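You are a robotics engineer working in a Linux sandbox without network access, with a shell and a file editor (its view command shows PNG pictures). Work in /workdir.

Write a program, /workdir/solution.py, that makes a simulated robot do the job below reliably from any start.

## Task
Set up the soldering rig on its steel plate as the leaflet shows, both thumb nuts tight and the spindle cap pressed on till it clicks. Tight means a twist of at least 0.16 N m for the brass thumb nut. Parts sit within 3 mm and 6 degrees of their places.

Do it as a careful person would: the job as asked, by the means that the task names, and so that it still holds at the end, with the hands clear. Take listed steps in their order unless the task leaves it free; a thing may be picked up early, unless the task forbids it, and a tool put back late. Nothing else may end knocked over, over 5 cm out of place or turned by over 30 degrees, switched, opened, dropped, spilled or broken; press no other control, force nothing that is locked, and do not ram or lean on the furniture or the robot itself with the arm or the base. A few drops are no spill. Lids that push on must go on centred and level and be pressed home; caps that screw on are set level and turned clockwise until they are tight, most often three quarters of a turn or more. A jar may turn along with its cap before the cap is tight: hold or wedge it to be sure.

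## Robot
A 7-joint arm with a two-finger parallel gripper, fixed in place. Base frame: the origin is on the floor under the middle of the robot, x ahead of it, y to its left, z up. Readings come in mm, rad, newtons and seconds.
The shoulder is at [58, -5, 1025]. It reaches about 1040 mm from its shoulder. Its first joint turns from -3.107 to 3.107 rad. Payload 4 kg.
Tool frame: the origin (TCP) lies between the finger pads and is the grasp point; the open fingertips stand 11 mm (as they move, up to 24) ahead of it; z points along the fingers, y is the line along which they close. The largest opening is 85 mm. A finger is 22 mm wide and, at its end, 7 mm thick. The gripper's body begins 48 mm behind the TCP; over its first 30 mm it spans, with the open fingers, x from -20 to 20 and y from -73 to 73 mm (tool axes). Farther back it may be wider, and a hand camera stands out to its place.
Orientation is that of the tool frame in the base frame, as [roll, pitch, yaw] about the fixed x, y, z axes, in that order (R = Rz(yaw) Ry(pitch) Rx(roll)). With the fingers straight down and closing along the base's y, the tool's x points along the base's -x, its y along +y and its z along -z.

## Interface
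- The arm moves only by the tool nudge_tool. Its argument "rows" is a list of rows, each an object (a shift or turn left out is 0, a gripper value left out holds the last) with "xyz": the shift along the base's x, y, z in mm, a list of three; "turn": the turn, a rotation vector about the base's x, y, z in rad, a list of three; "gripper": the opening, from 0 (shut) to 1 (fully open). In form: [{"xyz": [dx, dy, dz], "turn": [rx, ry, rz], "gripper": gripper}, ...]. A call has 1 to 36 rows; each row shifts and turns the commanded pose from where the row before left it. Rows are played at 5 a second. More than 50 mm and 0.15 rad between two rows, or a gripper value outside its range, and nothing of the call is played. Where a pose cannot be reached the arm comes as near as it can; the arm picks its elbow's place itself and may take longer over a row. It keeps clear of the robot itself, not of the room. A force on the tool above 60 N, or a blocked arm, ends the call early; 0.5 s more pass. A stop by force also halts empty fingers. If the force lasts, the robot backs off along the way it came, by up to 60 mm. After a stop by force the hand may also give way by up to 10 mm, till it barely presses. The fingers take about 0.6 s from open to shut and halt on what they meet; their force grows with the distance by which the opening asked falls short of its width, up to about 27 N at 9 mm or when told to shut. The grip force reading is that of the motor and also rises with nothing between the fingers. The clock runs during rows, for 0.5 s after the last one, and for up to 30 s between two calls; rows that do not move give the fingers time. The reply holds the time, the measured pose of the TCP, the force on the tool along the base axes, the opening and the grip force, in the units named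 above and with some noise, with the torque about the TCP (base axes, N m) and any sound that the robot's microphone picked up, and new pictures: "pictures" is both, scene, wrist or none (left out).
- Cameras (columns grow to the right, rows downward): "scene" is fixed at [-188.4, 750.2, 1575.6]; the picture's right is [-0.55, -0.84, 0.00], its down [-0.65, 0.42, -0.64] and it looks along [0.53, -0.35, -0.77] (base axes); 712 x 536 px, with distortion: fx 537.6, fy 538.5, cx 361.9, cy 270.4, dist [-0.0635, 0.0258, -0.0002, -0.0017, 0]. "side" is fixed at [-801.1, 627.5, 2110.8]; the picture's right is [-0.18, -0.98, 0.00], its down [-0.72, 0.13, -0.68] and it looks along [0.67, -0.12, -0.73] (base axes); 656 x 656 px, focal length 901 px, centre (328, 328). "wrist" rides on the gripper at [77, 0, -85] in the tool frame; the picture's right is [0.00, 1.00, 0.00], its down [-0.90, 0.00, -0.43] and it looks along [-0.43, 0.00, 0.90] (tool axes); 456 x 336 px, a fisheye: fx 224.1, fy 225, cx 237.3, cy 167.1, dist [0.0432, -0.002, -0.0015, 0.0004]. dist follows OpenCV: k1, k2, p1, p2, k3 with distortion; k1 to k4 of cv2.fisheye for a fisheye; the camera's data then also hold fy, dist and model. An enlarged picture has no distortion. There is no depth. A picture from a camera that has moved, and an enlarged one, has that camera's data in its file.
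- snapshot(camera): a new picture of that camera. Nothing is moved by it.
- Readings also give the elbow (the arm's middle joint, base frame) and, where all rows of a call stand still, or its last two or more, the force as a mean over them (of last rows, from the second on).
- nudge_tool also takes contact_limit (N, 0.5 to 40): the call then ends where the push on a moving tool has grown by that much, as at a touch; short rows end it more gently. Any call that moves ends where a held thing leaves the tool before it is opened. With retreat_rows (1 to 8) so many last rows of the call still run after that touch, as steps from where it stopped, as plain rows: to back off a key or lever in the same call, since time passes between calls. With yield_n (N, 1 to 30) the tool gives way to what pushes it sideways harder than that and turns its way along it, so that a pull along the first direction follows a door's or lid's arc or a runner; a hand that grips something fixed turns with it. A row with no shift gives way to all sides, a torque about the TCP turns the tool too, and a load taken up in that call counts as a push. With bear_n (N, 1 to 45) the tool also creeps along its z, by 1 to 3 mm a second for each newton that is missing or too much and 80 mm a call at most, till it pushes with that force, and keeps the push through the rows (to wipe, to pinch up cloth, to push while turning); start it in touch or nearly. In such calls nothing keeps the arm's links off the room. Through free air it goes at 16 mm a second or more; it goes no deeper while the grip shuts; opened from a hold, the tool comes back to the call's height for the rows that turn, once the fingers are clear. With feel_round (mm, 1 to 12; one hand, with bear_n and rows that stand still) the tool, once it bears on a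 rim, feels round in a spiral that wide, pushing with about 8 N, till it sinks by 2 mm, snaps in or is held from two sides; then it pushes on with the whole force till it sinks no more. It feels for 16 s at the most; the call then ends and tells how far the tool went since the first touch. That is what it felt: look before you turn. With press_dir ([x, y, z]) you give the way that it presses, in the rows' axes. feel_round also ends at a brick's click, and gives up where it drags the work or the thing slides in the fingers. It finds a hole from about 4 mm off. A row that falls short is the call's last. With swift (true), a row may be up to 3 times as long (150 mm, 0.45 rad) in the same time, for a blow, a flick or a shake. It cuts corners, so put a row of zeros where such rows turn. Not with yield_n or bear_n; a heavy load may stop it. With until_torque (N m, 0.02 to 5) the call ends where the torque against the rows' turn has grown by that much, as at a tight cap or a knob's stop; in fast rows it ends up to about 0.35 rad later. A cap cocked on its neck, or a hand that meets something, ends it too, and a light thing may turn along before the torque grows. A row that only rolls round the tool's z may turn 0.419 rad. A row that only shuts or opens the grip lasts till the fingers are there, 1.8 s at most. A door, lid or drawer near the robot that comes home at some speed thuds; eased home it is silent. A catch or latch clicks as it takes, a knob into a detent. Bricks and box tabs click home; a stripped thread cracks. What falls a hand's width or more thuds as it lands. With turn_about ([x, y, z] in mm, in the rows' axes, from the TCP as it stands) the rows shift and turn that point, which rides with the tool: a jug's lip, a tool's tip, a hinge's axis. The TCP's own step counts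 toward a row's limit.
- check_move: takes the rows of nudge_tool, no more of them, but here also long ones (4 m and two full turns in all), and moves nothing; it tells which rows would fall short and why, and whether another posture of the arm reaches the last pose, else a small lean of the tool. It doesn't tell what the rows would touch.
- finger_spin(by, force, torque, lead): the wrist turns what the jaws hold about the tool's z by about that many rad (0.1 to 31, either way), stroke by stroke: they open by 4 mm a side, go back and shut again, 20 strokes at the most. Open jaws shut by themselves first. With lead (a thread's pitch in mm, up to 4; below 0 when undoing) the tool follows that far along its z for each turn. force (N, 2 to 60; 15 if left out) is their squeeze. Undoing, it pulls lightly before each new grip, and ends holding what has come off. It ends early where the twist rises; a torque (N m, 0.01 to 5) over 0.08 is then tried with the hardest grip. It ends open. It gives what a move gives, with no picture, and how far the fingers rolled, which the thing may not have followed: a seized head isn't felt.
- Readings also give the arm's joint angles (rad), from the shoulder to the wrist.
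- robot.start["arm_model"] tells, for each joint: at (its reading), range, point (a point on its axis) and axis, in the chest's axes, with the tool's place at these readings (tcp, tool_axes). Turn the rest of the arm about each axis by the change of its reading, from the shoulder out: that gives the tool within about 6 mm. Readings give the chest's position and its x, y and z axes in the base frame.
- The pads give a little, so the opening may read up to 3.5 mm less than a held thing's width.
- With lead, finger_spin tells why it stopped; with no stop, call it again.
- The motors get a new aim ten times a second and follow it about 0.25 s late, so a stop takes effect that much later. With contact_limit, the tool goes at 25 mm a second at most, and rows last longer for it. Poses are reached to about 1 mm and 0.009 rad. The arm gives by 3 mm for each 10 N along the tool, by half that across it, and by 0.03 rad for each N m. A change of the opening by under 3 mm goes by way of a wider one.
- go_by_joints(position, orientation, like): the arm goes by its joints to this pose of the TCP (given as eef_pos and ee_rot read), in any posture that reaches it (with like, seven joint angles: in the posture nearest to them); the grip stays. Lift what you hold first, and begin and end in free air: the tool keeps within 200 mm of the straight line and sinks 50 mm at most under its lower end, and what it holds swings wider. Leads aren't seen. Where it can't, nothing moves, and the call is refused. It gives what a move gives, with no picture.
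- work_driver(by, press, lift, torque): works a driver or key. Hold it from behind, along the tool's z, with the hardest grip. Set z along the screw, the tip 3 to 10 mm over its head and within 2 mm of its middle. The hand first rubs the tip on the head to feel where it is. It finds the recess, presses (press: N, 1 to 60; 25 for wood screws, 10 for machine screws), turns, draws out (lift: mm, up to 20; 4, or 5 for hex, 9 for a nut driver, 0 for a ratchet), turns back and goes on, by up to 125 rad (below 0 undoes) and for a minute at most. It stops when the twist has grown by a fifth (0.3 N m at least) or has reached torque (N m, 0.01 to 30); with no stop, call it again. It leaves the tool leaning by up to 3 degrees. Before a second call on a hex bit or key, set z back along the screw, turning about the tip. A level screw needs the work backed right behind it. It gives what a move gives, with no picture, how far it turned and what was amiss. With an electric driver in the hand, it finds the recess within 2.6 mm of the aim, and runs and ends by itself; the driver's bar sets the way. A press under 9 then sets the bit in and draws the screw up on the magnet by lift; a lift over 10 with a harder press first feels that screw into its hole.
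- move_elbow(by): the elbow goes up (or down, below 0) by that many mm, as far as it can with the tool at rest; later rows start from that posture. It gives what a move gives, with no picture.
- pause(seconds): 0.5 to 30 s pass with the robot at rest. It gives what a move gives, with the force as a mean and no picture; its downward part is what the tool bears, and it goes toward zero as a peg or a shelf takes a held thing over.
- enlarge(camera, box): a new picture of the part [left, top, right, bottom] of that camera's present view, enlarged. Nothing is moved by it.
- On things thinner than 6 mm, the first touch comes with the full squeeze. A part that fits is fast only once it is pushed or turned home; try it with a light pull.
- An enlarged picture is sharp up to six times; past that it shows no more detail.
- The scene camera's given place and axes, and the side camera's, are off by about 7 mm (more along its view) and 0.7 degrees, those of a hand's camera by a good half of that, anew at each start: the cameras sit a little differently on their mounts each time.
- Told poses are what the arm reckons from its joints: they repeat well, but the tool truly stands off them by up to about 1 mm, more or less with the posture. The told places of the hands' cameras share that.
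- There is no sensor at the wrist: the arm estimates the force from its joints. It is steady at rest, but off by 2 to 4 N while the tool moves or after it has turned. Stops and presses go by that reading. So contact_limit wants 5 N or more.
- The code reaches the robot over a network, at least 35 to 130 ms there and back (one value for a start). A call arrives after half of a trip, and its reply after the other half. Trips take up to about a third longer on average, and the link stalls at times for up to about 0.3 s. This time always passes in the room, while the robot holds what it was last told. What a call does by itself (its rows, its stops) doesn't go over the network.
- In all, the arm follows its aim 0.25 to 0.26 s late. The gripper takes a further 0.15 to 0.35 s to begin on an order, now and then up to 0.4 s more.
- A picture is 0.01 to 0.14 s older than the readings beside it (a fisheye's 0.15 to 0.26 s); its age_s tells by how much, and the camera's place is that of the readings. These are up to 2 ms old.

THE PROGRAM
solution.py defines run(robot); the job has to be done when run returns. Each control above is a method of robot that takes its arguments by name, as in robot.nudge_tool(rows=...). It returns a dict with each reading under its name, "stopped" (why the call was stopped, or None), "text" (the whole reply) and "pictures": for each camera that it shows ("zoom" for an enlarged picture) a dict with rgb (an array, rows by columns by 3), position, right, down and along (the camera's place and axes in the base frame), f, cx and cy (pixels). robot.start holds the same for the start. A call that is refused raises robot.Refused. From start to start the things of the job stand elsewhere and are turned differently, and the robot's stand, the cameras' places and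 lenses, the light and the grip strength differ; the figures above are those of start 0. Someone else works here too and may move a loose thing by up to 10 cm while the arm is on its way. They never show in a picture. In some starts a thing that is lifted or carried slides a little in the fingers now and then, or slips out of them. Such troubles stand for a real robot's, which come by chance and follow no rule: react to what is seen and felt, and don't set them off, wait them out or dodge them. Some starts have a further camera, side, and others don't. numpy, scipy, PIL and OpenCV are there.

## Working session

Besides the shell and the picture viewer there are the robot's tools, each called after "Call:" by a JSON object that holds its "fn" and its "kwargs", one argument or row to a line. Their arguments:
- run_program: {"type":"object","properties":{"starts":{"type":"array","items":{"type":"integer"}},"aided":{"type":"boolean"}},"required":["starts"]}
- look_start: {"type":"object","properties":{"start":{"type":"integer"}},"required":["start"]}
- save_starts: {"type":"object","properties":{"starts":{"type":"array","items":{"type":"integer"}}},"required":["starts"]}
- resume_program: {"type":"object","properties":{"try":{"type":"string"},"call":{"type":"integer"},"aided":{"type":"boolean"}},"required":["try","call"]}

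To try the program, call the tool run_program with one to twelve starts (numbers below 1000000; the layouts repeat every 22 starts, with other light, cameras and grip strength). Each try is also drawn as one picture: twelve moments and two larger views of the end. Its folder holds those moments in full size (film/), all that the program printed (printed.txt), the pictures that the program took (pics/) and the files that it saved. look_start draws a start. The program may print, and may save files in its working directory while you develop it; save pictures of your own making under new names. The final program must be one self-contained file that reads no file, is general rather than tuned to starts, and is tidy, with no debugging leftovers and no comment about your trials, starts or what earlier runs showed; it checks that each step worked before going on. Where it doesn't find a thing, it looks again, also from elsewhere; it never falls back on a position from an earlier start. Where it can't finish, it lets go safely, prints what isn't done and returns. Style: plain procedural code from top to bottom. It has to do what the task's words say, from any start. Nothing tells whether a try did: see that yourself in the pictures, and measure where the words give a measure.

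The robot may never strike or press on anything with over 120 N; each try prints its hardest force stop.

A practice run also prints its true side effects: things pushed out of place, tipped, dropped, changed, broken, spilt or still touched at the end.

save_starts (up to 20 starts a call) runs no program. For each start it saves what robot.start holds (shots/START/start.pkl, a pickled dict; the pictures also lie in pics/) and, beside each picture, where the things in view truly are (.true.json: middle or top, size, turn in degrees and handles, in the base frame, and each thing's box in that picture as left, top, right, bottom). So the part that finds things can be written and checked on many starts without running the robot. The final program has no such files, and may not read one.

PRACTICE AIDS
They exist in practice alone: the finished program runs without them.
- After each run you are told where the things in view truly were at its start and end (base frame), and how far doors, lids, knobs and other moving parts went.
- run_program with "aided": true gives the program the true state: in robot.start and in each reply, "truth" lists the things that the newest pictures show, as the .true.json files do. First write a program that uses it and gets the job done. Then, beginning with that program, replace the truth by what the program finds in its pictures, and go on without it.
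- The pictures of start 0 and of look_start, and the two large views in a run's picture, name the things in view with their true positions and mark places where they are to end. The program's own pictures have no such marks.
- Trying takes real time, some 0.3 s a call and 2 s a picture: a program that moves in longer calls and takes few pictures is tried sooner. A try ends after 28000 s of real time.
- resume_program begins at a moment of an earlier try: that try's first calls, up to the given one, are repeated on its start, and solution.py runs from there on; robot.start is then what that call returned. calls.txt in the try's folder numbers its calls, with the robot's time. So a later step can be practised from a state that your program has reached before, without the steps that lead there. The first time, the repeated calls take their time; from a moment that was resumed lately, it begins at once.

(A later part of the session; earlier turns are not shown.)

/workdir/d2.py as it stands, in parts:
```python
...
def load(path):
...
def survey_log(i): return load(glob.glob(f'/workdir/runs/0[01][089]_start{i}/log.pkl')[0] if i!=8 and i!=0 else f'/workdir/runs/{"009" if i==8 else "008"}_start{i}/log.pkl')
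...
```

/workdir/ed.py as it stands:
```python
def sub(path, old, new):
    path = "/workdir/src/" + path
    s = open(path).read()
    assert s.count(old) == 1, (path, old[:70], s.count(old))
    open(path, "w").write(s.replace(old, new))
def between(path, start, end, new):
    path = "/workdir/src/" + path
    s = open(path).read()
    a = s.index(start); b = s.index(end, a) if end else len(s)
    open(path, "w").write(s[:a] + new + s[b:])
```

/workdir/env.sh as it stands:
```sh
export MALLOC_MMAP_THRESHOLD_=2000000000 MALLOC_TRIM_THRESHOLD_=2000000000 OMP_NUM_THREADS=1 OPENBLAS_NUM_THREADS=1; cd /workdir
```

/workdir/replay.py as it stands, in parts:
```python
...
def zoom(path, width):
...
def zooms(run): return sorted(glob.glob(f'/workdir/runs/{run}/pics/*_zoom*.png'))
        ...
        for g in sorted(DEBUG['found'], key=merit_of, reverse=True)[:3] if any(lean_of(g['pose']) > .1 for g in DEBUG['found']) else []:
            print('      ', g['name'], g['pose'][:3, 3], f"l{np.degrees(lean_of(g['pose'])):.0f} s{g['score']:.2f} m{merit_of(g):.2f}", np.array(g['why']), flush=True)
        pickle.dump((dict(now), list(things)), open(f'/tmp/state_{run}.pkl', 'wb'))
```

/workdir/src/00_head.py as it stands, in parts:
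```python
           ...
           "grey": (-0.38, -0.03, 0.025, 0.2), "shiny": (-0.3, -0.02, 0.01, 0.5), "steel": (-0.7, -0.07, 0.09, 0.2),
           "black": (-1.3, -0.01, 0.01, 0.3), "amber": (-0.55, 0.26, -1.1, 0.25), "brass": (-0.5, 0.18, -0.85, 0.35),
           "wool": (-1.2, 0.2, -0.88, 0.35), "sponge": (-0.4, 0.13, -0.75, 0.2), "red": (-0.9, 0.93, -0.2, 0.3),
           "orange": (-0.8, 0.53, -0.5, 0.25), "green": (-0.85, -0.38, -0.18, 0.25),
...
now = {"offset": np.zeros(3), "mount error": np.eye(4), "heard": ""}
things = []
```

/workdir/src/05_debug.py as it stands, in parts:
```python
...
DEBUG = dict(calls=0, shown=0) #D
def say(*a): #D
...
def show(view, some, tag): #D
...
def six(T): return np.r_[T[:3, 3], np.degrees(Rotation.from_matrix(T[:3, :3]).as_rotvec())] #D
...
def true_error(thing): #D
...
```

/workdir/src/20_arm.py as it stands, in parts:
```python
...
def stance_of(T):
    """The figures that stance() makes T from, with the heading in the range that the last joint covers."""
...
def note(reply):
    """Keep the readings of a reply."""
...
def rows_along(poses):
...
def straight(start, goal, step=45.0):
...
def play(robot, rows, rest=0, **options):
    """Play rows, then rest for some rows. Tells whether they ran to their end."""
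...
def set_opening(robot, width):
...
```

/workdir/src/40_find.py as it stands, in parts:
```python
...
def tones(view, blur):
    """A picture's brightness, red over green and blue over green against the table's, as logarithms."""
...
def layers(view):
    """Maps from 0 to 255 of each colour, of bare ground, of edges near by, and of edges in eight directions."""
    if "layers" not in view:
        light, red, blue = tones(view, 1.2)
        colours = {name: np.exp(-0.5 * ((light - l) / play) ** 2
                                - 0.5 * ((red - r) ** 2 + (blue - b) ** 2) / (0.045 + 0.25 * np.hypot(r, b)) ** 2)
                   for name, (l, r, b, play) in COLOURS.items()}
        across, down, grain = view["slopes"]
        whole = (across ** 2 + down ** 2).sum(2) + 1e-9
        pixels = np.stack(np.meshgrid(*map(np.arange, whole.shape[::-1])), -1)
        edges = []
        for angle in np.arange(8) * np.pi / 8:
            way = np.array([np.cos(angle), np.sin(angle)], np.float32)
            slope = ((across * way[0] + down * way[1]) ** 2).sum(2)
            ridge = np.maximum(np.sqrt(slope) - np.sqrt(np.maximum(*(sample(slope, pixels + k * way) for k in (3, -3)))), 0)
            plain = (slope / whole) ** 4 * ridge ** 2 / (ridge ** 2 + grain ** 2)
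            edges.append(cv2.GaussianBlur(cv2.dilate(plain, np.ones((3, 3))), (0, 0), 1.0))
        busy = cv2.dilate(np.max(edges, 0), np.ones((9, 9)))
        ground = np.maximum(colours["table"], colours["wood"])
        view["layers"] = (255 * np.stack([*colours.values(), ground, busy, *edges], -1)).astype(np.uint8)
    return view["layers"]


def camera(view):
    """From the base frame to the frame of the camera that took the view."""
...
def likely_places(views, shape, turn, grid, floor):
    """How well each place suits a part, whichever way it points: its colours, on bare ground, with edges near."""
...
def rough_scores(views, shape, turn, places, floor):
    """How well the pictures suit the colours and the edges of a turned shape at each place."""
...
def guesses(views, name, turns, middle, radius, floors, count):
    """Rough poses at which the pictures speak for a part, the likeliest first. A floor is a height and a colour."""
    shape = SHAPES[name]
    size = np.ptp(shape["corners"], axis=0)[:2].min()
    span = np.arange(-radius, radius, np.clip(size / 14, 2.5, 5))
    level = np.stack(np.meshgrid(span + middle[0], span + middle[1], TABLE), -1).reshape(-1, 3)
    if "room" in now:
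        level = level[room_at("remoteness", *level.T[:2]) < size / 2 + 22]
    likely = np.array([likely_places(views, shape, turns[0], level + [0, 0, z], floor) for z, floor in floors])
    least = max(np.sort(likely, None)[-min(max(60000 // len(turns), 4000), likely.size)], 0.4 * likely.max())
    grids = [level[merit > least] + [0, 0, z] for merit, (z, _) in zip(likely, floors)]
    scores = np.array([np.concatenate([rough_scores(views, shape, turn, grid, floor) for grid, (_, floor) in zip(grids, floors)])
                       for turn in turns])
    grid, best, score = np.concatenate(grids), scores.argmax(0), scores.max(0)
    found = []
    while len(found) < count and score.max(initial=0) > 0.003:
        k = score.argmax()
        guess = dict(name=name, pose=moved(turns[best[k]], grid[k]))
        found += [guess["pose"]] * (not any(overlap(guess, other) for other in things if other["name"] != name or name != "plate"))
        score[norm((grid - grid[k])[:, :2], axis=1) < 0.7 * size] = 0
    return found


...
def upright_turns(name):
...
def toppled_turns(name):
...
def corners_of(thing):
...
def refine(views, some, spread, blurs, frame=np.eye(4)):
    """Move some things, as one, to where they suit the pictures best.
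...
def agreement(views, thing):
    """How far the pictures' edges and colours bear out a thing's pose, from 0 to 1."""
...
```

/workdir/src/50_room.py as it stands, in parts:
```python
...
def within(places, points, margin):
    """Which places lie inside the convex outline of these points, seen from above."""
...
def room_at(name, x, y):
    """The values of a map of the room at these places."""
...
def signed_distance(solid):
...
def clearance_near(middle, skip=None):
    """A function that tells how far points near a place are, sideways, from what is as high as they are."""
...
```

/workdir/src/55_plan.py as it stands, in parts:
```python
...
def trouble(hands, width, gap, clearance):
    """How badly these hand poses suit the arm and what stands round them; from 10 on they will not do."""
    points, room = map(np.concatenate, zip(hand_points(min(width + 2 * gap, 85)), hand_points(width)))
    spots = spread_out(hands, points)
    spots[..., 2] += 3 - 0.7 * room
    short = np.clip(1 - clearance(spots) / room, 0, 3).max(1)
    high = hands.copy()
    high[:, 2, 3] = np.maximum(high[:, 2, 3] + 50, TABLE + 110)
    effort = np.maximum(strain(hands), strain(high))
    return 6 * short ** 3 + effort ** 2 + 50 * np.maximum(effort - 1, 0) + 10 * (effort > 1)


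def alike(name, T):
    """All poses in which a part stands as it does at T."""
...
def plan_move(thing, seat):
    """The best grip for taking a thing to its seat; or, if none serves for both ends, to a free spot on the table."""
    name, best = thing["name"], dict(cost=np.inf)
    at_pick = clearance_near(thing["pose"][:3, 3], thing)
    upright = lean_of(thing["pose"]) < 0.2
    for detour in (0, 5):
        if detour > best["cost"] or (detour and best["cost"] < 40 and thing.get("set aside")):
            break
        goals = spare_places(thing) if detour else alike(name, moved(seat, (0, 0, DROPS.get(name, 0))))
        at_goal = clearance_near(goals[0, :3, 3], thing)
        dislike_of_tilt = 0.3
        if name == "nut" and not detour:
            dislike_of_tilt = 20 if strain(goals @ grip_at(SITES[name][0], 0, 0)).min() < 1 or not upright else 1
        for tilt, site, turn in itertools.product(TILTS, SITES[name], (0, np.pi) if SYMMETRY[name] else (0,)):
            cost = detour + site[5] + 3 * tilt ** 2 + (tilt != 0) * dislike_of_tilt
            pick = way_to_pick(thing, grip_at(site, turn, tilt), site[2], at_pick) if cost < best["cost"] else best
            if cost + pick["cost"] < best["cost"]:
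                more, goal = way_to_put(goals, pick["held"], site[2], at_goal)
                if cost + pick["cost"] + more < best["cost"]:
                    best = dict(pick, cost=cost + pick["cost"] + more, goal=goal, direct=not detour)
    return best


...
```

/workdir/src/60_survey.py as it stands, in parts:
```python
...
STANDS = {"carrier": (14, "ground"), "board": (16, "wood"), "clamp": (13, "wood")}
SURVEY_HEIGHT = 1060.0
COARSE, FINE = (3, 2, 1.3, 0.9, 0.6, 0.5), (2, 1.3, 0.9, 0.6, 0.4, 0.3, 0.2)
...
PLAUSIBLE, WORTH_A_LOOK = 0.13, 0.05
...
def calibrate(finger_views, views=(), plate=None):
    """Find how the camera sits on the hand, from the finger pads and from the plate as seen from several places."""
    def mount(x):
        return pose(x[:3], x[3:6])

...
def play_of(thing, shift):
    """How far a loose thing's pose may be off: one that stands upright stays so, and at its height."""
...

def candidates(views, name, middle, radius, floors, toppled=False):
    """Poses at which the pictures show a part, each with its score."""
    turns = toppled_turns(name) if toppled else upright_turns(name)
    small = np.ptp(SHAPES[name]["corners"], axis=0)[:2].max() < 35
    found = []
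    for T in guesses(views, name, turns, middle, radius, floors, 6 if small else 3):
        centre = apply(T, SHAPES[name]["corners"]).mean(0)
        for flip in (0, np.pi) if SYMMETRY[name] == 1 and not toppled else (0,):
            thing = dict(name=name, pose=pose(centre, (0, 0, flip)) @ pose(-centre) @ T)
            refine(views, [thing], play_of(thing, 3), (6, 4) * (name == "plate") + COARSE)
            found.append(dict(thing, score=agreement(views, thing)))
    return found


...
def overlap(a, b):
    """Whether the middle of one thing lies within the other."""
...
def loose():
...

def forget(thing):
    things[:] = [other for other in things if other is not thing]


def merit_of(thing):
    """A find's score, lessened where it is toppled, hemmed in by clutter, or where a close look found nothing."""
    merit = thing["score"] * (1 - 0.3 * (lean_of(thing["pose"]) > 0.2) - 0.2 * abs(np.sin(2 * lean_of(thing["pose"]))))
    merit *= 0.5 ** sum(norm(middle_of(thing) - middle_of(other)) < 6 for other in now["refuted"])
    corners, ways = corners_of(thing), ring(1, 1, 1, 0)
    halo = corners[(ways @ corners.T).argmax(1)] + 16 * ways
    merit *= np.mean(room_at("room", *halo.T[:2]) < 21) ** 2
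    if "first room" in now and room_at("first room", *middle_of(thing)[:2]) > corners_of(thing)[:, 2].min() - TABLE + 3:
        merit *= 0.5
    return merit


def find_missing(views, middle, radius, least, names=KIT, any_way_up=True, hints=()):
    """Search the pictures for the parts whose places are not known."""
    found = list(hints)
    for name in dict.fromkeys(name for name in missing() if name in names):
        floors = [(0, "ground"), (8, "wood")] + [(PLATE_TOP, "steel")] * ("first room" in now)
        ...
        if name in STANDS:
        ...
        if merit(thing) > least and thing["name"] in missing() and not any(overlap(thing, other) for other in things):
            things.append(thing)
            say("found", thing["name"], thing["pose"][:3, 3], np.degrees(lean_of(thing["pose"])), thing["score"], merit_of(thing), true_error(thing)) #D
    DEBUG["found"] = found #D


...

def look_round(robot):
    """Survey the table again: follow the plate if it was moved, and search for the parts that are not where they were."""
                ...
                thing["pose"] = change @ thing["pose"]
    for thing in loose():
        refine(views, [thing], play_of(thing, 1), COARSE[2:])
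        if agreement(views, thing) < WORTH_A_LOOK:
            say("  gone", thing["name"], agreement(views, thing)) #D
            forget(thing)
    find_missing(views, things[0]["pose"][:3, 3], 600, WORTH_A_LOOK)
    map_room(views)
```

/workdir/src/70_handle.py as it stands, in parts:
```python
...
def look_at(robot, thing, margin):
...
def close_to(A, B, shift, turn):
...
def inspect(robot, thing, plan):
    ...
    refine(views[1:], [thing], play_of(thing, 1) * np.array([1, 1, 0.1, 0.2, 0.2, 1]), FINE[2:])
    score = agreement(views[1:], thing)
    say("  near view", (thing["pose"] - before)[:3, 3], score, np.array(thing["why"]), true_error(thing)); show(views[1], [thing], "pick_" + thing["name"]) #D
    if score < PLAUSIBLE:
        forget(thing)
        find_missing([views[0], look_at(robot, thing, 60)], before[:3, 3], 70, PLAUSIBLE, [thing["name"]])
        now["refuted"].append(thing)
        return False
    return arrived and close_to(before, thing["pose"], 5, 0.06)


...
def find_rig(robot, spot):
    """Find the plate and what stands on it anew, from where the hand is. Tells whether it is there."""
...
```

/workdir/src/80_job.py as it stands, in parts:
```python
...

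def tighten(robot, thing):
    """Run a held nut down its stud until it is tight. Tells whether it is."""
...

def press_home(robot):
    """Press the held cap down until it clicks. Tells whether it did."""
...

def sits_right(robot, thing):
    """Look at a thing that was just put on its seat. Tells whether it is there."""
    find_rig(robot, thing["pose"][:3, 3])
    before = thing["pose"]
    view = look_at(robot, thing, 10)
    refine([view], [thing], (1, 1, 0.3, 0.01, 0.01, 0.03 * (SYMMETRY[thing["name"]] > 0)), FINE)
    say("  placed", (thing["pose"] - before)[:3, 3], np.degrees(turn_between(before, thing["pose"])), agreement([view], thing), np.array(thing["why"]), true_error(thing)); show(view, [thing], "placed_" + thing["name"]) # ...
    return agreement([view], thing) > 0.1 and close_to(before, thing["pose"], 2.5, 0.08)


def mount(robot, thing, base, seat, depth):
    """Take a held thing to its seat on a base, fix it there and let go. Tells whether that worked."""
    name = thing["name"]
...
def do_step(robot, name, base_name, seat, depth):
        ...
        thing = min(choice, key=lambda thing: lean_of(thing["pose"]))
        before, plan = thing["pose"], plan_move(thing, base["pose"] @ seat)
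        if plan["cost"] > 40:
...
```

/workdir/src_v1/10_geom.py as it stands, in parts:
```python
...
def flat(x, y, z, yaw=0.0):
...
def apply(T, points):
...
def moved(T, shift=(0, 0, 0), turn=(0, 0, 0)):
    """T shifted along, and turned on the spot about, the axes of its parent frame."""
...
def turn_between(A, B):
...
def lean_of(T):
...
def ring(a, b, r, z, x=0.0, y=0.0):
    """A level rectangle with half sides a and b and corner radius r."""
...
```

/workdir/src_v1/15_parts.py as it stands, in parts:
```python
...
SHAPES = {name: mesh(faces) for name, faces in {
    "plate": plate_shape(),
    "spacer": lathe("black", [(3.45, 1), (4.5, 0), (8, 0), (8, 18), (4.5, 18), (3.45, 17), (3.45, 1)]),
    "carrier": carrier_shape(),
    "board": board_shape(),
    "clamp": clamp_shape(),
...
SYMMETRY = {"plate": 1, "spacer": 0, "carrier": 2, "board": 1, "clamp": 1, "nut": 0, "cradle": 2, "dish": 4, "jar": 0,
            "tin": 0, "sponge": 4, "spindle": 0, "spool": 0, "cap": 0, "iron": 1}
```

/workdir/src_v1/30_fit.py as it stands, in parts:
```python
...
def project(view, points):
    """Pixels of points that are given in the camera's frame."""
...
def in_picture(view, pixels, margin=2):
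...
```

View /tmp/v.png

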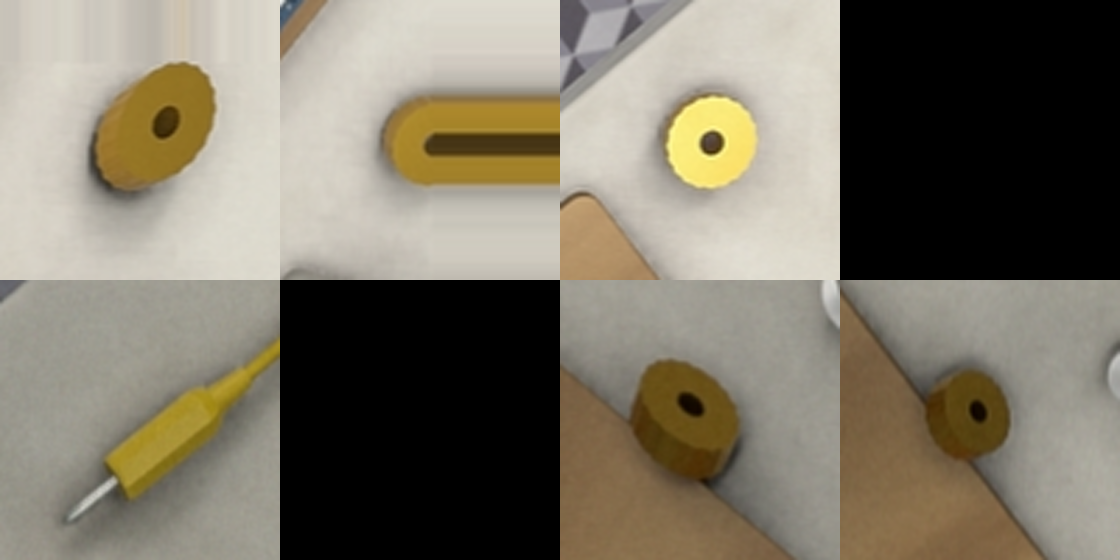

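```bash
cd /workdir; . env.sh; cat > /tmp/v.py <<'EOF'
import sys; sys.path.insert(0,'/workdir')
from replay import *
for st, p, Z in (('021_start26', (-13,600,740), None), ('11', (8,541,740), None), ('021_start28', (177,430,740), None)):
    n_, t_ = pickle.load(open(f'/tmp/state_{st}.pkl','rb')); now.update(n_); things[:] = [t for t in t_ if not (t['name']=='nut' and lean_of(t['pose'])>.1)]
    Z = [zoom(q, 85.2) for q in zooms(st)[:15]] if st!='11' else [v for v in survey_log(11) if v['tag']=='survey']
    print(st, 'remoteness', room_at('remoteness', p[0], p[1]))
    fl = [(0,'ground'),(8,'wood')]
    for top in (False, True):
        turns = toppled_turns('nut') if top else upright_turns('nut')
        grid = np.stack(np.meshgrid(np.arange(-20,20,2.5)+p[0], np.arange(-20,20,2.5)+p[1], 740),-1).reshape(-1,3)
        print('  likely', likely_places(Z, SHAPES['nut'], turns[0], grid, 'ground').max(), 'rough', max(rough_scores(Z, SHAPES['nut'], t, grid, 'ground').max() for t in turns))
        for c in candidates(Z, 'nut', p, 25, fl, top)[:2]: print('  local', top, c['pose'][:3,3], round(np.degrees(lean_of(c['pose']))), round(c['score'],2), np.array(c['why']))
        span=np.arange(-560,560,2.5); level=np.stack(np.meshgrid(span+things[0]['pose'][0,3], span+things[0]['pose'][1,3],740),-1).reshape(-1,3)
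        level = level[room_at("remoteness", *level.T[:2]) < 34]
        L=likely_places(Z, SHAPES['nut'], turns[0], level, 'ground'); print('  global likely max', L.max(), level[L.argmax()], np.sort(L)[-4000])
EOF
python /tmp/v.py
```

```text
021_start26 remoteness 17.1814
  likely 0.15368468040811095 rough 0.08050664191927238
  local False [-13.42 601.67 739.93] 0 0.15 [0.59 0.19]
  global likely max 0.6082922937232851 [225.25 719.08 740.  ] 0.035370548858315885
  likely 0.17693837871282964 rough 0.06751064152934866
  local True [-12.63 602.51 747.69] 14 0.29 [0.78 0.22]
  global likely max 0.6542710069451806 [222.75 716.58 740.  ] 0.03588279697372581
11 remoteness 8.7876
  likely 0.21705944239971223 rough 0.06245915133122337
  local False [  6.48 541.33 739.93] 0 0.11 [0.48 0.22]
  global likely max 0.5133904992547931 [ 78.67 661.63 740.  ] 0.03754740505840414
  likely 0.2805499909092702 rough 0.08264726647808632
  local True [ 10.64 536.95 743.96] 49 0.28 [0.75 0.25]
  global likely max 0.6301478232801161 [ 76.17 661.63 740.  ] 0.03788504702948823
021_start28 remoteness -18.0
  likely 0.19370365193779962 rough 0.02692382915174295
  local False [174.69 430.48 739.71] 0 0.03 [0.27 0.19]
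  global likely max 0.41619835635687785 [ 21.75 583.2  740.  ] 0.03944201556867268
  likely 0.2781662151823229 rough 0.07359015686436272
  local True [180.12 422.58 750.71] 90 0.13 [0.51 0.26]
  global likely max 0.5225604019385531 [ 21.75 583.2  740.  ] 0.039349084729190284
```

```bash
cd /workdir; . env.sh; cat > /tmp/v.py <<'EOF'
import sys; sys.path.insert(0,'/workdir')
from replay import *
for st, p in (('021_start26', (-13,600,752)), ('11', (8,541,752)), ('021_start28', (177,430,757)), ('021_start26', (223,717,752)), ('021_start29', (29,598,752)), ('021_start26', (-49,671,750)), ('11',(-128,588,750))):
    n_, t_ = pickle.load(open(f'/tmp/state_{st}.pkl','rb')); now.update(n_)
    Z = [zoom(q, 85.2) for q in zooms(st)[:15]] if st!='11' else [v for v in survey_log(11) if v['tag']=='survey']
    for v in Z:
        px = project(v, apply(camera(v), np.array(p)+ring(7,7,7,0)[::3]*(0.3 if p[0] in(-49,-128) else 1)))
        if in_picture(v, px).all():
            T = np.dstack(tones(v,1.2)); q=np.rint(px).astype(int); print(st, p, np.median(T[q[:,1],q[:,0]],0), np.median(v['rgb'][q[:,1],q[:,0]],0))
EOF
python /tmp/v.py
```

```text
021_start26 (-13, 600, 752) [-0.05  0.04 -0.57] [251. 235. 120.]
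11 (8, 541, 752) [-1.09  0.25 -1.05] [91.  69.5 20. ]
11 (8, 541, 752) [-1.17  0.26 -1.06] [84.5 60.5 13. ]
021_start28 (177, 430, 757) [-0.58  0.22 -0.84] [96.5 87.  38. ]
021_start28 (177, 430, 757) [-0.57  0.22 -0.78] [101.   90.   41.5]
021_start28 (177, 430, 757) [-1.02  0.23 -0.99] [86.5 65.  19.5]
021_start28 (177, 430, 757) [-0.95  0.22 -0.92] [99.5 76.  20. ]
021_start28 (177, 430, 757) [-0.95  0.21 -0.81] [93.5 70.5 21.5]
021_start28 (177, 430, 757) [-0.95  0.21 -0.84] [94.  70.5 22.5]
021_start26 (223, 717, 752) [-0.76  0.2  -0.95] [147. 116.  36.]
021_start26 (223, 717, 752) [-0.63  0.19 -0.94] [166.5 133.   42. ]
021_start29 (29, 598, 752) [ 0.02  0.11 -0.68] [255.  224.5 100.5]
021_start26 (-49, 671, 750) [-0.32  0.1  -0.7 ] [198.  172.5  83. ]
021_start26 (-49, 671, 750) [-0.33  0.09 -0.59] [210.5 188.   87.5]
11 (-128, 588, 750) [-0.24  0.02 -0.07] [133.5 127.  108. ]
```

```bash
cd /workdir; python - <<'EOF'
from ed import *
sub("00_head.py", '''"brass": (-0.5, 0.18, -0.85, 0.35),
''', '''"brass": (-0.75, 0.2, -0.9, 0.35),
           "glare": (-0.1, 0.08, -0.65, 0.25),
''')
sub("40_find.py", '''        across, down, grain = view["slopes"]
        whole''', '''        colours["brass"] = np.maximum(colours["brass"], 0.8 * colours["glare"])
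        across, down, grain = view["slopes"]
        whole''')
sub("40_find.py", '''    likely = np.array([likely_places(''', '''    for thing in loose():
        level = level[~within(level, corners_of(thing), 0)]
    likely = np.array([likely_places(''')
sub("40_find.py", "0.4 * likely.max())", "0.25 * likely.max())")
open("src/40_find.py", "a").write('''def spill(views, thing):
    """How much of a thing's main colour goes on beyond its outline, as it does where the match is something larger."""
    shape, sums = SHAPES[thing["name"]], np.zeros(2)
    layer = np.bincount(shape["colour"], shape["area"]).argmax()
    for view in views:
        corners = apply(camera(view), corners_of(thing))
        hull = cv2.convexHull(project(view, corners).astype(np.float32))[:, 0]
        if in_picture(view, hull).all():
            inside = cv2.fillConvexPoly(np.zeros(view["rgb"].shape[:2], np.uint8), hull.round().astype(np.int32), 1)
            away = signed_distance(inside) * corners[:, 2].mean() / view["f"]
            values = layers(view)[(away > 2) & (away < 5), layer] / 255
            sums += values.sum(), len(values)
    return sums[0] / (sums[1] + 1)


''')
sub("60_survey.py", '''            found.append(dict(thing, score=agreement(views, thing)))
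''', '''            found.append(dict(thing, score=score_of(views, thing)))
''')
sub("60_survey.py", '''def candidates(''', '''def score_of(views, thing):
    """A thing's agreement with the pictures. A small toppled part must also not be a piece of something else."""
    doubtful = lean_of(thing["pose"]) > 0.2 and thing["name"] in ("nut", "spacer", "cap")
    thing["spill"] = spill(views, thing) if doubtful else 0 #D
    return agreement(views, thing) * (np.exp(-12 * max(spill(views, thing) - 0.05, 0)) if doubtful else 1)


def candidates(''')
sub("60_survey.py", "def look_round(robot):", "def look_round(robot, hints=()):")
sub("60_survey.py", '''    find_missing(views, things[0]["pose"][:3, 3], 600, WORTH_A_LOOK)''', '''    for thing in hints:
        refine(views, [thing], play_of(thing, 1), COARSE[2:])
        thing["score"] = score_of(views, thing)
    find_missing(views, things[0]["pose"][:3, 3], 600, WORTH_A_LOOK, hints=hints)''')
sub("55_plan.py", "spots[..., 2] += 3 - 0.7 * room", "spots[..., 2] += 3.8 - 0.76 * room")
sub("55_plan.py", '''(detour and best["cost"] < 40 and thing.get("set aside"))''', '''(detour and best["cost"] < 40 and (name == "board" or "set aside" in thing))''')
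sub("70_handle.py", "    score = agreement(views[1:], thing)\n", "    score = score_of(views[1:], thing)\n")
between("80_job.py", "def sits_right", "def mount", '''def sits_right(robot, thing):
    """Look at a thing that was just put on its seat. Tells whether it is there."""
    find_rig(robot, thing["pose"][:3, 3])
    before, view = thing["pose"], look_at(robot, thing, 10)
    refine([view], [thing], (1, 1, 0.3, 0.01, 0.01, 0.03 * (SYMMETRY[thing["name"]] > 0)), FINE)
    say("  placed", (thing["pose"] - before)[:3, 3], np.degrees(turn_between(before, thing["pose"])), agreement([view], thing), np.array(thing["why"]), true_error(thing)); show(view, [thing], "placed_" + thing["name"]) #D
    seen = agreement([view], thing) > 0.07 and close_to(before, thing["pose"], 2.5, 0.08)
    thing["pose"] = moved(before, (thing["pose"] - before)[:3, 3] * [1, 1, 0], turn_between(before, thing["pose"]) * [0, 0, 1])
    return seen


''')
sub("80_job.py", '''            forget(thing)
            return False
        lift''', '''            forget(thing)
            look_round(robot, [dict(name=name, pose=thing["pose"])])
            return False
        lift''')
sub("80_job.py", '''        before, plan = thing["pose"], plan_move''', '''        for other in choice:
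            if any(close_to(other["pose"], T, 2.5, 0.08) for T in alike(name, base["pose"] @ seat)):
                other["seat"] = seat
                return True
        before, plan = thing["pose"], plan_move''')
s = open("replay.py").read().replace("np.array(g['why']),", "np.array(g['why']), round(g['spill'], 2),").replace("[:3] if", "[:4] if")
open("replay.py", "w").write(s)
EOF
. env.sh; (python replay.py 021_start26 021_start29 11 > /tmp/a.txt 2>&1 &) ; python replay.py 021_start28 6 19 > /tmp/b.txt 2>&1; sleep 10; cat /tmp/a.txt /tmp/b.txt
```

```text
021_start26 109 [] cap d999.0 s0.64 l0 | nut d261.9 s0.23 l0
021_start29 111 [] cap d999.0 s0.48 l0 | nut d168.5 s0.31 l0
11 103 [] cap d999.0 s0.48 l0 | nut d999.0 s0.40 l0 | nut d999.0 s0.15 l0
021_start28 175 [] cap d999.0 s0.50 l0 | nut d999.0 s0.23 l0 | dish d2.3 s0.14 l0 | tin d2.3 s0.13 l0 | cradle d1.8 s0.13 l0 | nut d999.0 s0.16 l90
       tin [622.76 342.04 740.1 ] l0 s0.13 m0.13 [0.44 0.45] 0
       cradle [490.85 504.32 739.58] l0 s0.13 m0.13 [0.4  0.67] 0
       nut [180.17 422.63 750.82] l90 s0.16 m0.11 [0.51 0.37] 0.02
       nut [633.44 330.85 739.99] l0 s0.07 m0.07 [0.36 0.32] 0
6 120 [] cap d999.0 s0.55 l0 | nut d999.0 s0.34 l0 | nut d999.0 s0.20 l96
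       nut [-48.12 600.14 750.41] l96 s0.20 m0.13 [0.59 0.39] 0.06
       nut [173.18 435.2  750.99] l88 s0.19 m0.06 [0.52 0.48] 0.0
       nut [177.83 428.36 740.05] l0 s0.07 m0.03 [0.35 0.3 ] 0
       nut [-48.87 598.87 739.99] l0 s0.01 m0.01 [0.14 0.26] 0
19 110 [] cap d999.0 s0.46 l0 | nut d241.7 s0.28 l0 | iron d1.0 s0.15 l0
       spacer [ 19.5  521.43 747.77] l0 s0.21 m0.21 [0.67 0.22] 0
       spacer [ 19.48 521.56 765.23] l179 s0.21 m0.15 [0.68 0.21] 0.0
       spacer [ 22.4  788.39 739.88] l0 s0.02 m0.01 [0.19 0.39] 0
       spacer [ 25.38 778.73 749.39] l83 s0.03 m0.01 [0.27 0.39] 0.08
```

```bash
cd /workdir; python - <<'EOF'
from ed import *
sub("40_find.py", '''    shape, sums = SHAPES[thing["name"]], np.zeros(2)
    layer''', '''    shape, sums = SHAPES[thing["name"]], np.zeros((2, 2))
    layer''')
sub("40_find.py", '''            values = layers(view)[(away > 2) & (away < 5), layer] / 255
            sums += values.sum(), len(values)
    return sums[0] / (sums[1] + 1)
''', '''            for k, zone in enumerate(((away > 2) & (away < 5), away < 0)):
                sums[k] += layers(view)[zone, layer].sum(), zone.sum()
    beyond, on_it = sums[:, 0] / (sums[:, 1] + 1)
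    return beyond / (on_it + 1)
''')
sub("60_survey.py", '''np.mean(room_at("room", *halo.T[:2]) < 21) ** 2''', '''np.mean(room_at("remoteness", *halo.T[:2]) < 10) ** 2''')
sub("60_survey.py", "max(spill(views, thing) - 0.05, 0)", "max(spill(views, thing) - 0.06, 0)")
sub("60_survey.py", '''thing["name"] in ("nut", "spacer", "cap")
''', '''thing["name"] in SMALL
''')
sub("60_survey.py", '''SURVEY_HEIGHT =''', '''SMALL = ("nut", "spacer", "cap")
SURVEY_HEIGHT =''')
sub("60_survey.py", '''            things.append(thing)
            say("found"''', '''            things.append(thing)
            thing["disturbed"] = "first room" in now
            say("found"''')
sub("70_handle.py", '''    if score < PLAUSIBLE:
        forget(thing)
        find_missing([views[0], look_at(robot, thing, 60)], before[:3, 3], 70, PLAUSIBLE, [thing["name"]])
        now["refuted"].append(thing)
        return False
    return arrived and close_to(before, thing["pose"], 5, 0.06)
''', '''    if score < (0.3 if thing["name"] in SMALL or thing["disturbed"] else PLAUSIBLE):
        forget(thing)
        views[1] = look_at(robot, thing, 45)
        thing["score"] = 1.2 * score_of(views, thing)
        find_missing(views, before[:3, 3], 50, 0.08, [thing["name"]], hints=[thing] * int(score > 0.1))
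        if things[-1] is not thing:
            now["refuted"] += [thing] * (things[-1]["name"] != thing["name"] or not overlap(things[-1], thing))
            return False
    return arrived and close_to(before, thing["pose"], 5, 0.06)
''')
between("80_job.py", "def tighten", "def press_home", '''def spin_tight(robot):
    """Run a held nut down its stud with an upright hand until it is tight. Tells whether it is."""
    start = now["hand"][2, 3]
    for _ in range(5):
        reply = note(robot.finger_spin(by=20, lead=1, torque=0.24, force=15))
        say("  spun", reply["fingers rolled"], now["hand"][2, 3] - start) #D
        if reply["stopped"] and now["hand"][2, 3] < start - 1.5:
            return True
    return False


def stroke_tight(robot, thing):
    """Run a held nut down its stud with a leaning hand, in strokes about the stud. Tells whether it is tight."""
    axis, hand = flat(*thing["pose"][:2, 3], 0), now["hand"]
    angles = 0.08 * np.arange(14, -15, -1)
    hands = np.array([axis @ flat(0, 0, 0, angle) @ inv(axis) @ hand for angle in angles])
    blocked = np.r_[True, trouble(hands, thing["width"], 4, clearance_near(hand[:3, 3], thing)) > 4, True]
    hands = hands[15 - np.argmax(blocked[14::-1]) - 1:14 + np.argmax(blocked[16:]) + 1]
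    say("  strokes", len(hands), np.degrees(stance_of(hand)[3:])) #D
    turned = 0.0
    while turned < 46:
        first = np.argmin([norm(turn_between(now["hand"], T)) for T in hands])
        sunk = np.minimum(turned + 0.08 * np.arange(len(hands) - first), 32) / (2 * np.pi)
        way = [moved(T, (0, 0, -depth)) for T, depth in zip(hands[first:], sunk)]
        play(robot, rows_along(way), rest=4)
        turned += 0.08 * (len(way) - 1)
        gripping = now["torque"][2]
        f = now["force"] #D
        set_opening(robot, thing["width"] + 8)
        robot.snapshot(camera="wrist"); say("  stroke", turned, gripping, now["torque"][2], f, now["force"], six(inv(way[-1]) @ now["hand"]), [(t["yaw"], t["centre"], t["tilt"]) for t in DEBUG.get("truth", []) if "nut" in t["name"] and norm(t["centre"] - hand[:3, 3]) < 50]) #D
        play(robot, rows_along([now["hand"], *(moved(T, (0, 0, -sunk[-1])) for T in hands[-2::-1])]), rest=1)
        play(robot, straight(now["hand"], moved(hands[0], (0, 0, -sunk[-1]))), rest=1)
        play(robot, [dict(gripper=0)], rest=1)
    return True


def tighten(robot, thing):
    return spin_tight(robot) if now["hand"][2, 2] < -np.cos(0.05) else stroke_tight(robot, thing)


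''')
EOF
. env.sh; ./build.sh; (python replay.py 021_start28 > /tmp/a.txt 2>&1 &) ; python replay.py 6 > /tmp/b.txt 2>&1; sleep 45; cat /tmp/a.txt /tmp/b.txt
```

```text
1591 solution.py
6 134 [] cap d999.0 s0.55 l0 | nut d999.0 s0.34 l0 | nut d999.0 s0.19 l88
       nut [173.18 435.2  750.99] l88 s0.19 m0.13 [0.52 0.48] 0.01
       nut [177.83 428.36 740.05] l0 s0.07 m0.07 [0.35 0.3 ] 0
       nut [-48.12 600.14 750.41] l96 s0.11 m0.04 [0.59 0.39] 0.11
       nut [-48.87 598.87 739.99] l0 s0.01 m0.01 [0.14 0.26] 0
```

Call:
{"fn": "run_program", "kwargs": {
  "starts": [23,24,25,26,28,33],
  "aided": true
}}

```text
start 23: the program ran to its end; ended at 433 s after 250 calls; force stops 0; side effects: none; picture: runs/022_start23/film.png
truly, at the start (base frame, mm): steel base plate middle [413.0, 369.0, 765.0], turned -43.0 degrees; green carrier plate middle [312.0, 272.0, 758.0], turned -44.0 degrees; blue repair board middle [253.0, 508.0, 758.0], turned -53.0 degrees; black spacer middle [90.0, 572.0, 749.0], turned 122.0 degrees; red toe clamp middle [180.0, 502.0, 757.0], turned -53.0 degrees; black spacer middle [298.0, 606.0, 749.0], turned -140.0 degrees; red toe clamp middle [223.0, 444.0, 757.0], turned -53.0 degrees; reel spindle middle [359.0, 598.0, 767.0], turned 69.0 degrees; blue solder spool middle [498.0, 54.0, 754.0], turned -60.0 degrees; square steel dish middle [321.0, 711.0, 746.0], turned -8.0 degrees; yellow tip sponge middle [186.0, 641.0, 749.0], turned -22.0 degrees; brass wool tin middle [403.0, 171.0, 755.0], turned 55.0 degrees; shut flux jar middle [747.0, 250.0, 760.0], turned 99.0 degrees; grey iron cradle middle [550.0, 432.0, 757.0], turned 142.0 degrees; cordless iron middle [611.0, 252.0, 749.0], turned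 -120.0 degrees; brass thumb nut middle [422.0, 569.0, 746.0], turned -165.0 degrees
truly, at the end (base frame, mm): steel base plate middle [413.0, 369.0, 765.0], turned -43.0 degrees; green carrier plate middle [353.0, 359.0, 773.0], turned 137.0 degrees; blue repair board middle [62.0, 520.0, 742.0], turned 0.0 degrees; black spacer middle [308.0, 401.0, 760.0], turned 78.0 degrees; red toe clamp middle [180.0, 502.0, 757.0], turned -53.0 degrees; black spacer middle [398.0, 317.0, 760.0], turned 177.0 degrees; red toe clamp middle [223.0, 444.0, 757.0], turned -53.0 degrees; reel spindle middle [359.0, 598.0, 767.0], turned 69.0 degrees; blue solder spool middle [498.0, 54.0, 754.0], turned -60.0 degrees; square steel dish middle [321.0, 711.0, 746.0], turned -8.0 degrees; yellow tip sponge middle [186.0, 641.0, 749.0], turned -22.0 degrees; brass wool tin middle [403.0, 171.0, 755.0], turned 55.0 degrees; shut flux jar middle [747.0, 250.0, 760.0], turned 99.0 degrees; grey iron cradle middle [550.0, 432.0, 757.0], turned 142.0 degrees; cordless iron middle [611.0, 252.0, 749.0], turned -120.0 degrees; brass thumb nut middle [422.0, 569.0, 746.0], turned -165.0 degrees

start 24: the program ran to its end; ended at 611 s after 332 calls; force stops 0; side effects: none; picture: runs/022_start24/film.png
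truly, at the start (base frame, mm): steel base plate middle [583.0, 466.0, 765.0], turned -120.0 degrees; green carrier plate middle [408.0, 380.0, 758.0], turned -45.0 degrees; blue repair board middle [355.0, 645.0, 758.0], turned -45.0 degrees; black spacer middle [372.0, 330.0, 749.0], turned -103.0 degrees; red toe clamp middle [283.0, 629.0, 757.0], turned -45.0 degrees; black spacer middle [427.0, 525.0, 749.0], turned 63.0 degrees; red toe clamp middle [334.0, 578.0, 757.0], turned -45.0 degrees; reel spindle middle [150.0, 583.0, 767.0], turned 39.0 degrees; blue solder spool middle [541.0, 213.0, 754.0], turned -30.0 degrees; square steel dish middle [435.0, 690.0, 746.0], turned -40.0 degrees; yellow tip sponge middle [468.0, 762.0, 749.0], turned 52.0 degrees; brass wool tin middle [843.0, 307.0, 755.0], turned 148.0 degrees; shut flux jar middle [723.0, 241.0, 760.0], turned 158.0 degrees; grey iron cradle middle [765.0, 404.0, 757.0], turned 144.0 degrees; cordless iron middle [669.0, 301.0, 749.0], turned -148.0 degrees; brass thumb nut middle [211.0, 694.0, 746.0], turned 33.0 degrees
truly, at the end (base frame, mm): steel base plate middle [582.0, 467.0, 765.0], turned -120.0 degrees; green carrier plate middle [560.0, 524.0, 773.0], turned 60.0 degrees; blue repair board middle [355.0, 645.0, 758.0], turned -45.0 degrees; black spacer middle [591.0, 577.0, 760.0], turned -177.0 degrees; red toe clamp middle [283.0, 629.0, 757.0], turned -45.0 degrees; black spacer middle [529.0, 470.0, 760.0], turned -56.0 degrees; red toe clamp middle [334.0, 578.0, 757.0], turned -45.0 degrees; reel spindle middle [150.0, 583.0, 767.0], turned 39.0 degrees; blue solder spool middle [541.0, 213.0, 754.0], turned -30.0 degrees; square steel dish middle [435.0, 690.0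, 746.0], turned -40.0 degrees; yellow tip sponge middle [468.0, 762.0, 749.0], turned 52.0 degrees; brass wool tin middle [843.0, 307.0, 755.0], turned 148.0 degrees; shut flux jar middle [723.0, 241.0, 760.0], turned 158.0 degrees; grey iron cradle middle [765.0, 404.0, 757.0], turned 144.0 degrees; cordless iron middle [669.0, 301.0, 749.0], turned -148.0 degrees; brass thumb nut middle [211.0, 694.0, 746.0], turned 33.0 degrees

start 25: the program ran to its end; ended at 1304 s after 519 calls; force stops 0; side effects: none; picture: runs/022_start25/film.png
truly, at the start (base frame, mm): steel base plate middle [330.0, 383.0, 765.0], turned -40.0 degrees; green carrier plate middle [238.0, 251.0, 758.0], turned -49.0 degrees; blue repair board middle [178.0, 545.0, 758.0], turned -45.0 degrees; black spacer middle [22.0, 651.0, 749.0], turned 82.0 degrees; red toe clamp middle [107.0, 528.0, 757.0], turned -45.0 degrees; black spacer middle [102.0, 402.0, 757.0], turned 139.0 degrees; red toe clamp middle [158.0, 477.0, 757.0], turned -45.0 degrees; reel spindle middle [144.0, 327.0, 767.0], turned 104.0 degrees; blue solder spool middle [378.0, 98.0, 754.0], turned -42.0 degrees; square steel dish middle [230.0, 600.0, 746.0], turned 135.0 degrees; yellow tip sponge middle [-24.0, 502.0, 749.0], turned 129.0 degrees; brass wool tin middle [617.0, 147.0, 755.0], turned 180.0 degrees; shut flux jar middle [406.0, 206.0, 760.0], turned -51.0 degrees; grey iron cradle middle [672.0, 277.0, 757.0], turned 51.0 degrees; cordless iron middle [518.0, 162.0, 749.0], turned 59.0 degrees; brass thumb nut middle [289.0, 576.0, 746.0], turned -165.0 degrees
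truly, at the end (base frame, mm): steel base plate middle [330.0, 383.0, 765.0], turned -40.0 degrees; green carrier plate middle [271.0, 370.0, 773.0], turned 140.0 degrees; blue repair board middle [271.0, 370.0, 777.0], turned -40.0 degrees; black spacer middle [318.0, 331.0, 760.0], turned 42.0 degrees; red toe clamp middle [227.0, 406.0, 779.0], turned 140.0 degrees; black spacer middle [223.0, 410.0, 760.0], turned 99.0 degrees; red toe clamp middle [313.0, 335.0, 779.0], turned -40.0 degrees; reel spindle middle [368.0, 294.0, 781.0], turned 64.0 degrees; blue solder spool middle [368.0, 294.0, 782.0], turned -142.0 degrees; square steel dish middle [280.0, 453.0, 757.0], turned -130.0 degrees; yellow tip sponge middle [279.0, 454.0, 763.0], turned 50.0 degrees; brass wool tin middle [339.0, 405.0, 766.0], turned -155.0 degrees; shut flux jar middle [392.0, 360.0, 771.0], turned -161.0 degrees; grey iron cradle middle [405.0, 413.0, 768.0], turned 140.0 degrees; cordless iron middle [377.0, 437.0, 786.0], turned -40.0 degrees; brass thumb nut middle [223.0, 410.0, 789.0], turned 116.0 degrees

start 26: the program ran to its end; ended at 1793 s after 664 calls; force stops 0; side effects: none; picture: runs/022_start26/film.png
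truly, at the start (base frame, mm): steel base plate middle [361.0, 483.0, 765.0], turned -43.0 degrees; green carrier plate middle [266.0, 360.0, 758.0], turned -41.0 degrees; blue repair board middle [175.0, 647.0, 758.0], turned -45.0 degrees; black spacer middle [36.0, 677.0, 749.0], turned -115.0 degrees; red toe clamp middle [103.0, 631.0, 757.0], turned -45.0 degrees; black spacer middle [431.0, 619.0, 749.0], turned 175.0 degrees; red toe clamp middle [154.0, 580.0, 757.0], turned -45.0 degrees; reel spindle middle [177.0, 517.0, 767.0], turned -157.0 degrees; blue solder spool middle [506.0, 148.0, 754.0], turned 79.0 degrees; square steel dish middle [293.0, 685.0, 746.0], turned -31.0 degrees; yellow tip sponge middle [420.0, 818.0, 749.0], turned -129.0 degrees; brass wool tin middle [650.0, 384.0, 755.0], turned 95.0 degrees; shut flux jar middle [499.0, 343.0, 760.0], turned 116.0 degrees; grey iron cradle middle [624.0, 223.0, 757.0], turned -159.0 degrees; cordless iron middle [526.0, 260.0, 749.0], turned 44.0 degrees; brass thumb nut middle [223.0, 717.0, 746.0], turned -15.0 degrees
truly, at the end (base frame, mm): steel base plate middle [361.0, 483.0, 765.0], turned -43.0 degrees; green carrier plate middle [301.0, 474.0, 773.0], turned 137.0 degrees; blue repair board middle [302.0, 474.0, 777.0], turned -43.0 degrees; black spacer middle [256.0, 516.0, 760.0], turned -156.0 degrees; red toe clamp middle [342.0, 436.0, 779.0], turned -43.0 degrees; black spacer middle [347.0, 432.0, 760.0], turned 115.0 degrees; red toe clamp middle [261.0, 511.0, 779.0], turned 137.0 degrees; reel spindle middle [394.0, 393.0, 781.0], turned 160.0 degrees; blue solder spool middle [395.0, 393.0, 782.0], turned -162.0 degrees; square steel dish middle [314.0, 556.0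, 757.0], turned -43.0 degrees; yellow tip sponge middle [314.0, 557.0, 763.0], turned -133.0 degrees; brass wool tin middle [371.0, 505.0, 766.0], turned -126.0 degrees; shut flux jar middle [421.0, 457.0, 771.0], turned -7.0 degrees; grey iron cradle middle [437.0, 510.0, 768.0], turned 138.0 degrees; cordless iron middle [411.0, 535.0, 786.0], turned -42.0 degrees; brass thumb nut middle [255.0, 516.0, 789.0], turned 28.0 degrees

start 28: the program ran to its end; ended at 1526 s after 616 calls; force stops 0; side effects: none; picture: runs/022_start28/film.png
truly, at the start (base frame, mm): steel base plate middle [369.0, 407.0, 765.0], turned -49.0 degrees; green carrier plate middle [246.0, 296.0, 758.0], turned -45.0 degrees; blue repair board middle [213.0, 574.0, 758.0], turned -45.0 degrees; black spacer middle [154.0, 668.0, 749.0], turned -79.0 degrees; red toe clamp middle [142.0, 558.0, 757.0], turned -45.0 degrees; black spacer middle [95.0, 597.0, 749.0], turned 33.0 degrees; red toe clamp middle [193.0, 507.0, 757.0], turned -45.0 degrees; reel spindle middle [34.0, 524.0, 767.0], turned -15.0 degrees; blue solder spool middle [541.0, 278.0, 754.0], turned -133.0 degrees; square steel dish middle [295.0, 634.0, 746.0], turned 23.0 degrees; yellow tip sponge middle [215.0, 711.0, 749.0], turned 49.0 degrees; brass wool tin middle [625.0, 340.0, 755.0], turned 44.0 degrees; shut flux jar middle [721.0, 400.0, 760.0], turned -70.0 degrees; grey iron cradle middle [493.0, 503.0, 757.0], turned -33.0 degrees; cordless iron middle [603.0, 173.0, 749.0], turned -92.0 degrees; brass thumb nut middle [177.0, 430.0, 751.0], turned 36.0 degrees
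truly, at the end (base frame, mm): steel base plate middle [369.0, 407.0, 765.0], turned -49.0 degrees; green carrier plate middle [308.0, 404.0, 773.0], turned 131.0 degrees; blue repair board middle [308.0, 404.0, 777.0], turned -49.0 degrees; black spacer middle [348.0, 358.0, 760.0], turned -126.0 degrees; red toe clamp middle [272.0, 446.0, 779.0], turned 131.0 degrees; black spacer middle [266.0, 451.0, 760.0], turned -16.0 degrees; red toe clamp middle [344.0, 363.0, 779.0], turned -49.0 degrees; reel spindle middle [392.0, 313.0, 781.0], turned -63.0 degrees; blue solder spool middle [392.0, 314.0, 782.0], turned 93.0 degrees; square steel dish middle [330.0, 484.0, 757.0], turned -139.0 degrees; yellow tip sponge middle [330.0, 485.0, 763.0], turned -139.0 degrees; brass wool tin middle [380.0, 428.0, 766.0], turned -55.0 degrees; shut flux jar middle [426.0, 374.0, 771.0], turned -148.0 degrees; grey iron cradle middle [448.0, 425.0, 768.0], turned -48.0 degrees; cordless iron middle [423.0, 453.0, 786.0], turned -48.0 degrees; brass thumb nut middle [348.0, 357.0, 789.0], turned 139.0 degrees

start 33: the program ran to its end; ended at 1256 s after 509 calls; force stops 0; side effects: none; picture: runs/022_start33/film.png
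truly, at the start (base frame, mm): steel base plate middle [324.0, 377.0, 765.0], turned -48.0 degrees; green carrier plate middle [170.0, 301.0, 758.0], turned -47.0 degrees; blue repair board middle [143.0, 574.0, 758.0], turned -45.0 degrees; black spacer middle [173.0, 447.0, 749.0], turned 52.0 degrees; red toe clamp middle [71.0, 558.0, 757.0], turned -45.0 degrees; black spacer middle [197.0, 748.0, 749.0], turned 46.0 degrees; red toe clamp middle [122.0, 507.0, 757.0], turned -45.0 degrees; reel spindle middle [-12.0, 587.0, 767.0], turned -152.0 degrees; blue solder spool middle [281.0, 180.0, 754.0], turned -23.0 degrees; square steel dish middle [262.0, 585.0, 746.0], turned -15.0 degrees; yellow tip sponge middle [170.0, 667.0, 749.0], turned 4.0 degrees; brass wool tin middle [580.0, 230.0, 755.0], turned 135.0 degrees; shut flux jar middle [418.0, 493.0, 760.0], turned 54.0 degrees; grey iron cradle middle [558.0, 352.0, 757.0], turned -18.0 degrees; cordless iron middle [484.0, 184.0, 749.0], turned 171.0 degrees; brass thumb nut middle [8.0, 541.0, 750.0], turned -138.0 degrees
truly, at the end (base frame, mm): steel base plate middle [324.0, 377.0, 765.0], turned -48.0 degrees; green carrier plate middle [262.0, 373.0, 773.0], turned 132.0 degrees; blue repair board middle [262.0, 373.0, 777.0], turned -48.0 degrees; black spacer middle [304.0, 327.0, 760.0], turned 4.0 degrees; red toe clamp middle [226.0, 413.0, 779.0], turned 133.0 degrees; black spacer middle [221.0, 419.0, 760.0], turned 89.0 degrees; red toe clamp middle [299.0, 332.0, 779.0], turned -48.0 degrees; reel spindle middle [349.0, 284.0, 781.0], turned 161.0 degrees; blue solder spool middle [349.0, 283.0, 782.0], turned 74.0 degrees; square steel dish middle [283.0, 454.0, 757.0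], turned 43.0 degrees; yellow tip sponge middle [283.0, 454.0, 763.0], turned -48.0 degrees; brass wool tin middle [334.0, 398.0, 766.0], turned -72.0 degrees; shut flux jar middle [381.0, 346.0, 771.0], turned 27.0 degrees; grey iron cradle middle [402.0, 397.0, 768.0], turned -47.0 degrees; cordless iron middle [378.0, 423.0, 786.0], turned -47.0 degrees; brass thumb nut middle [304.0, 327.0, 789.0], turned -162.0 degrees
```

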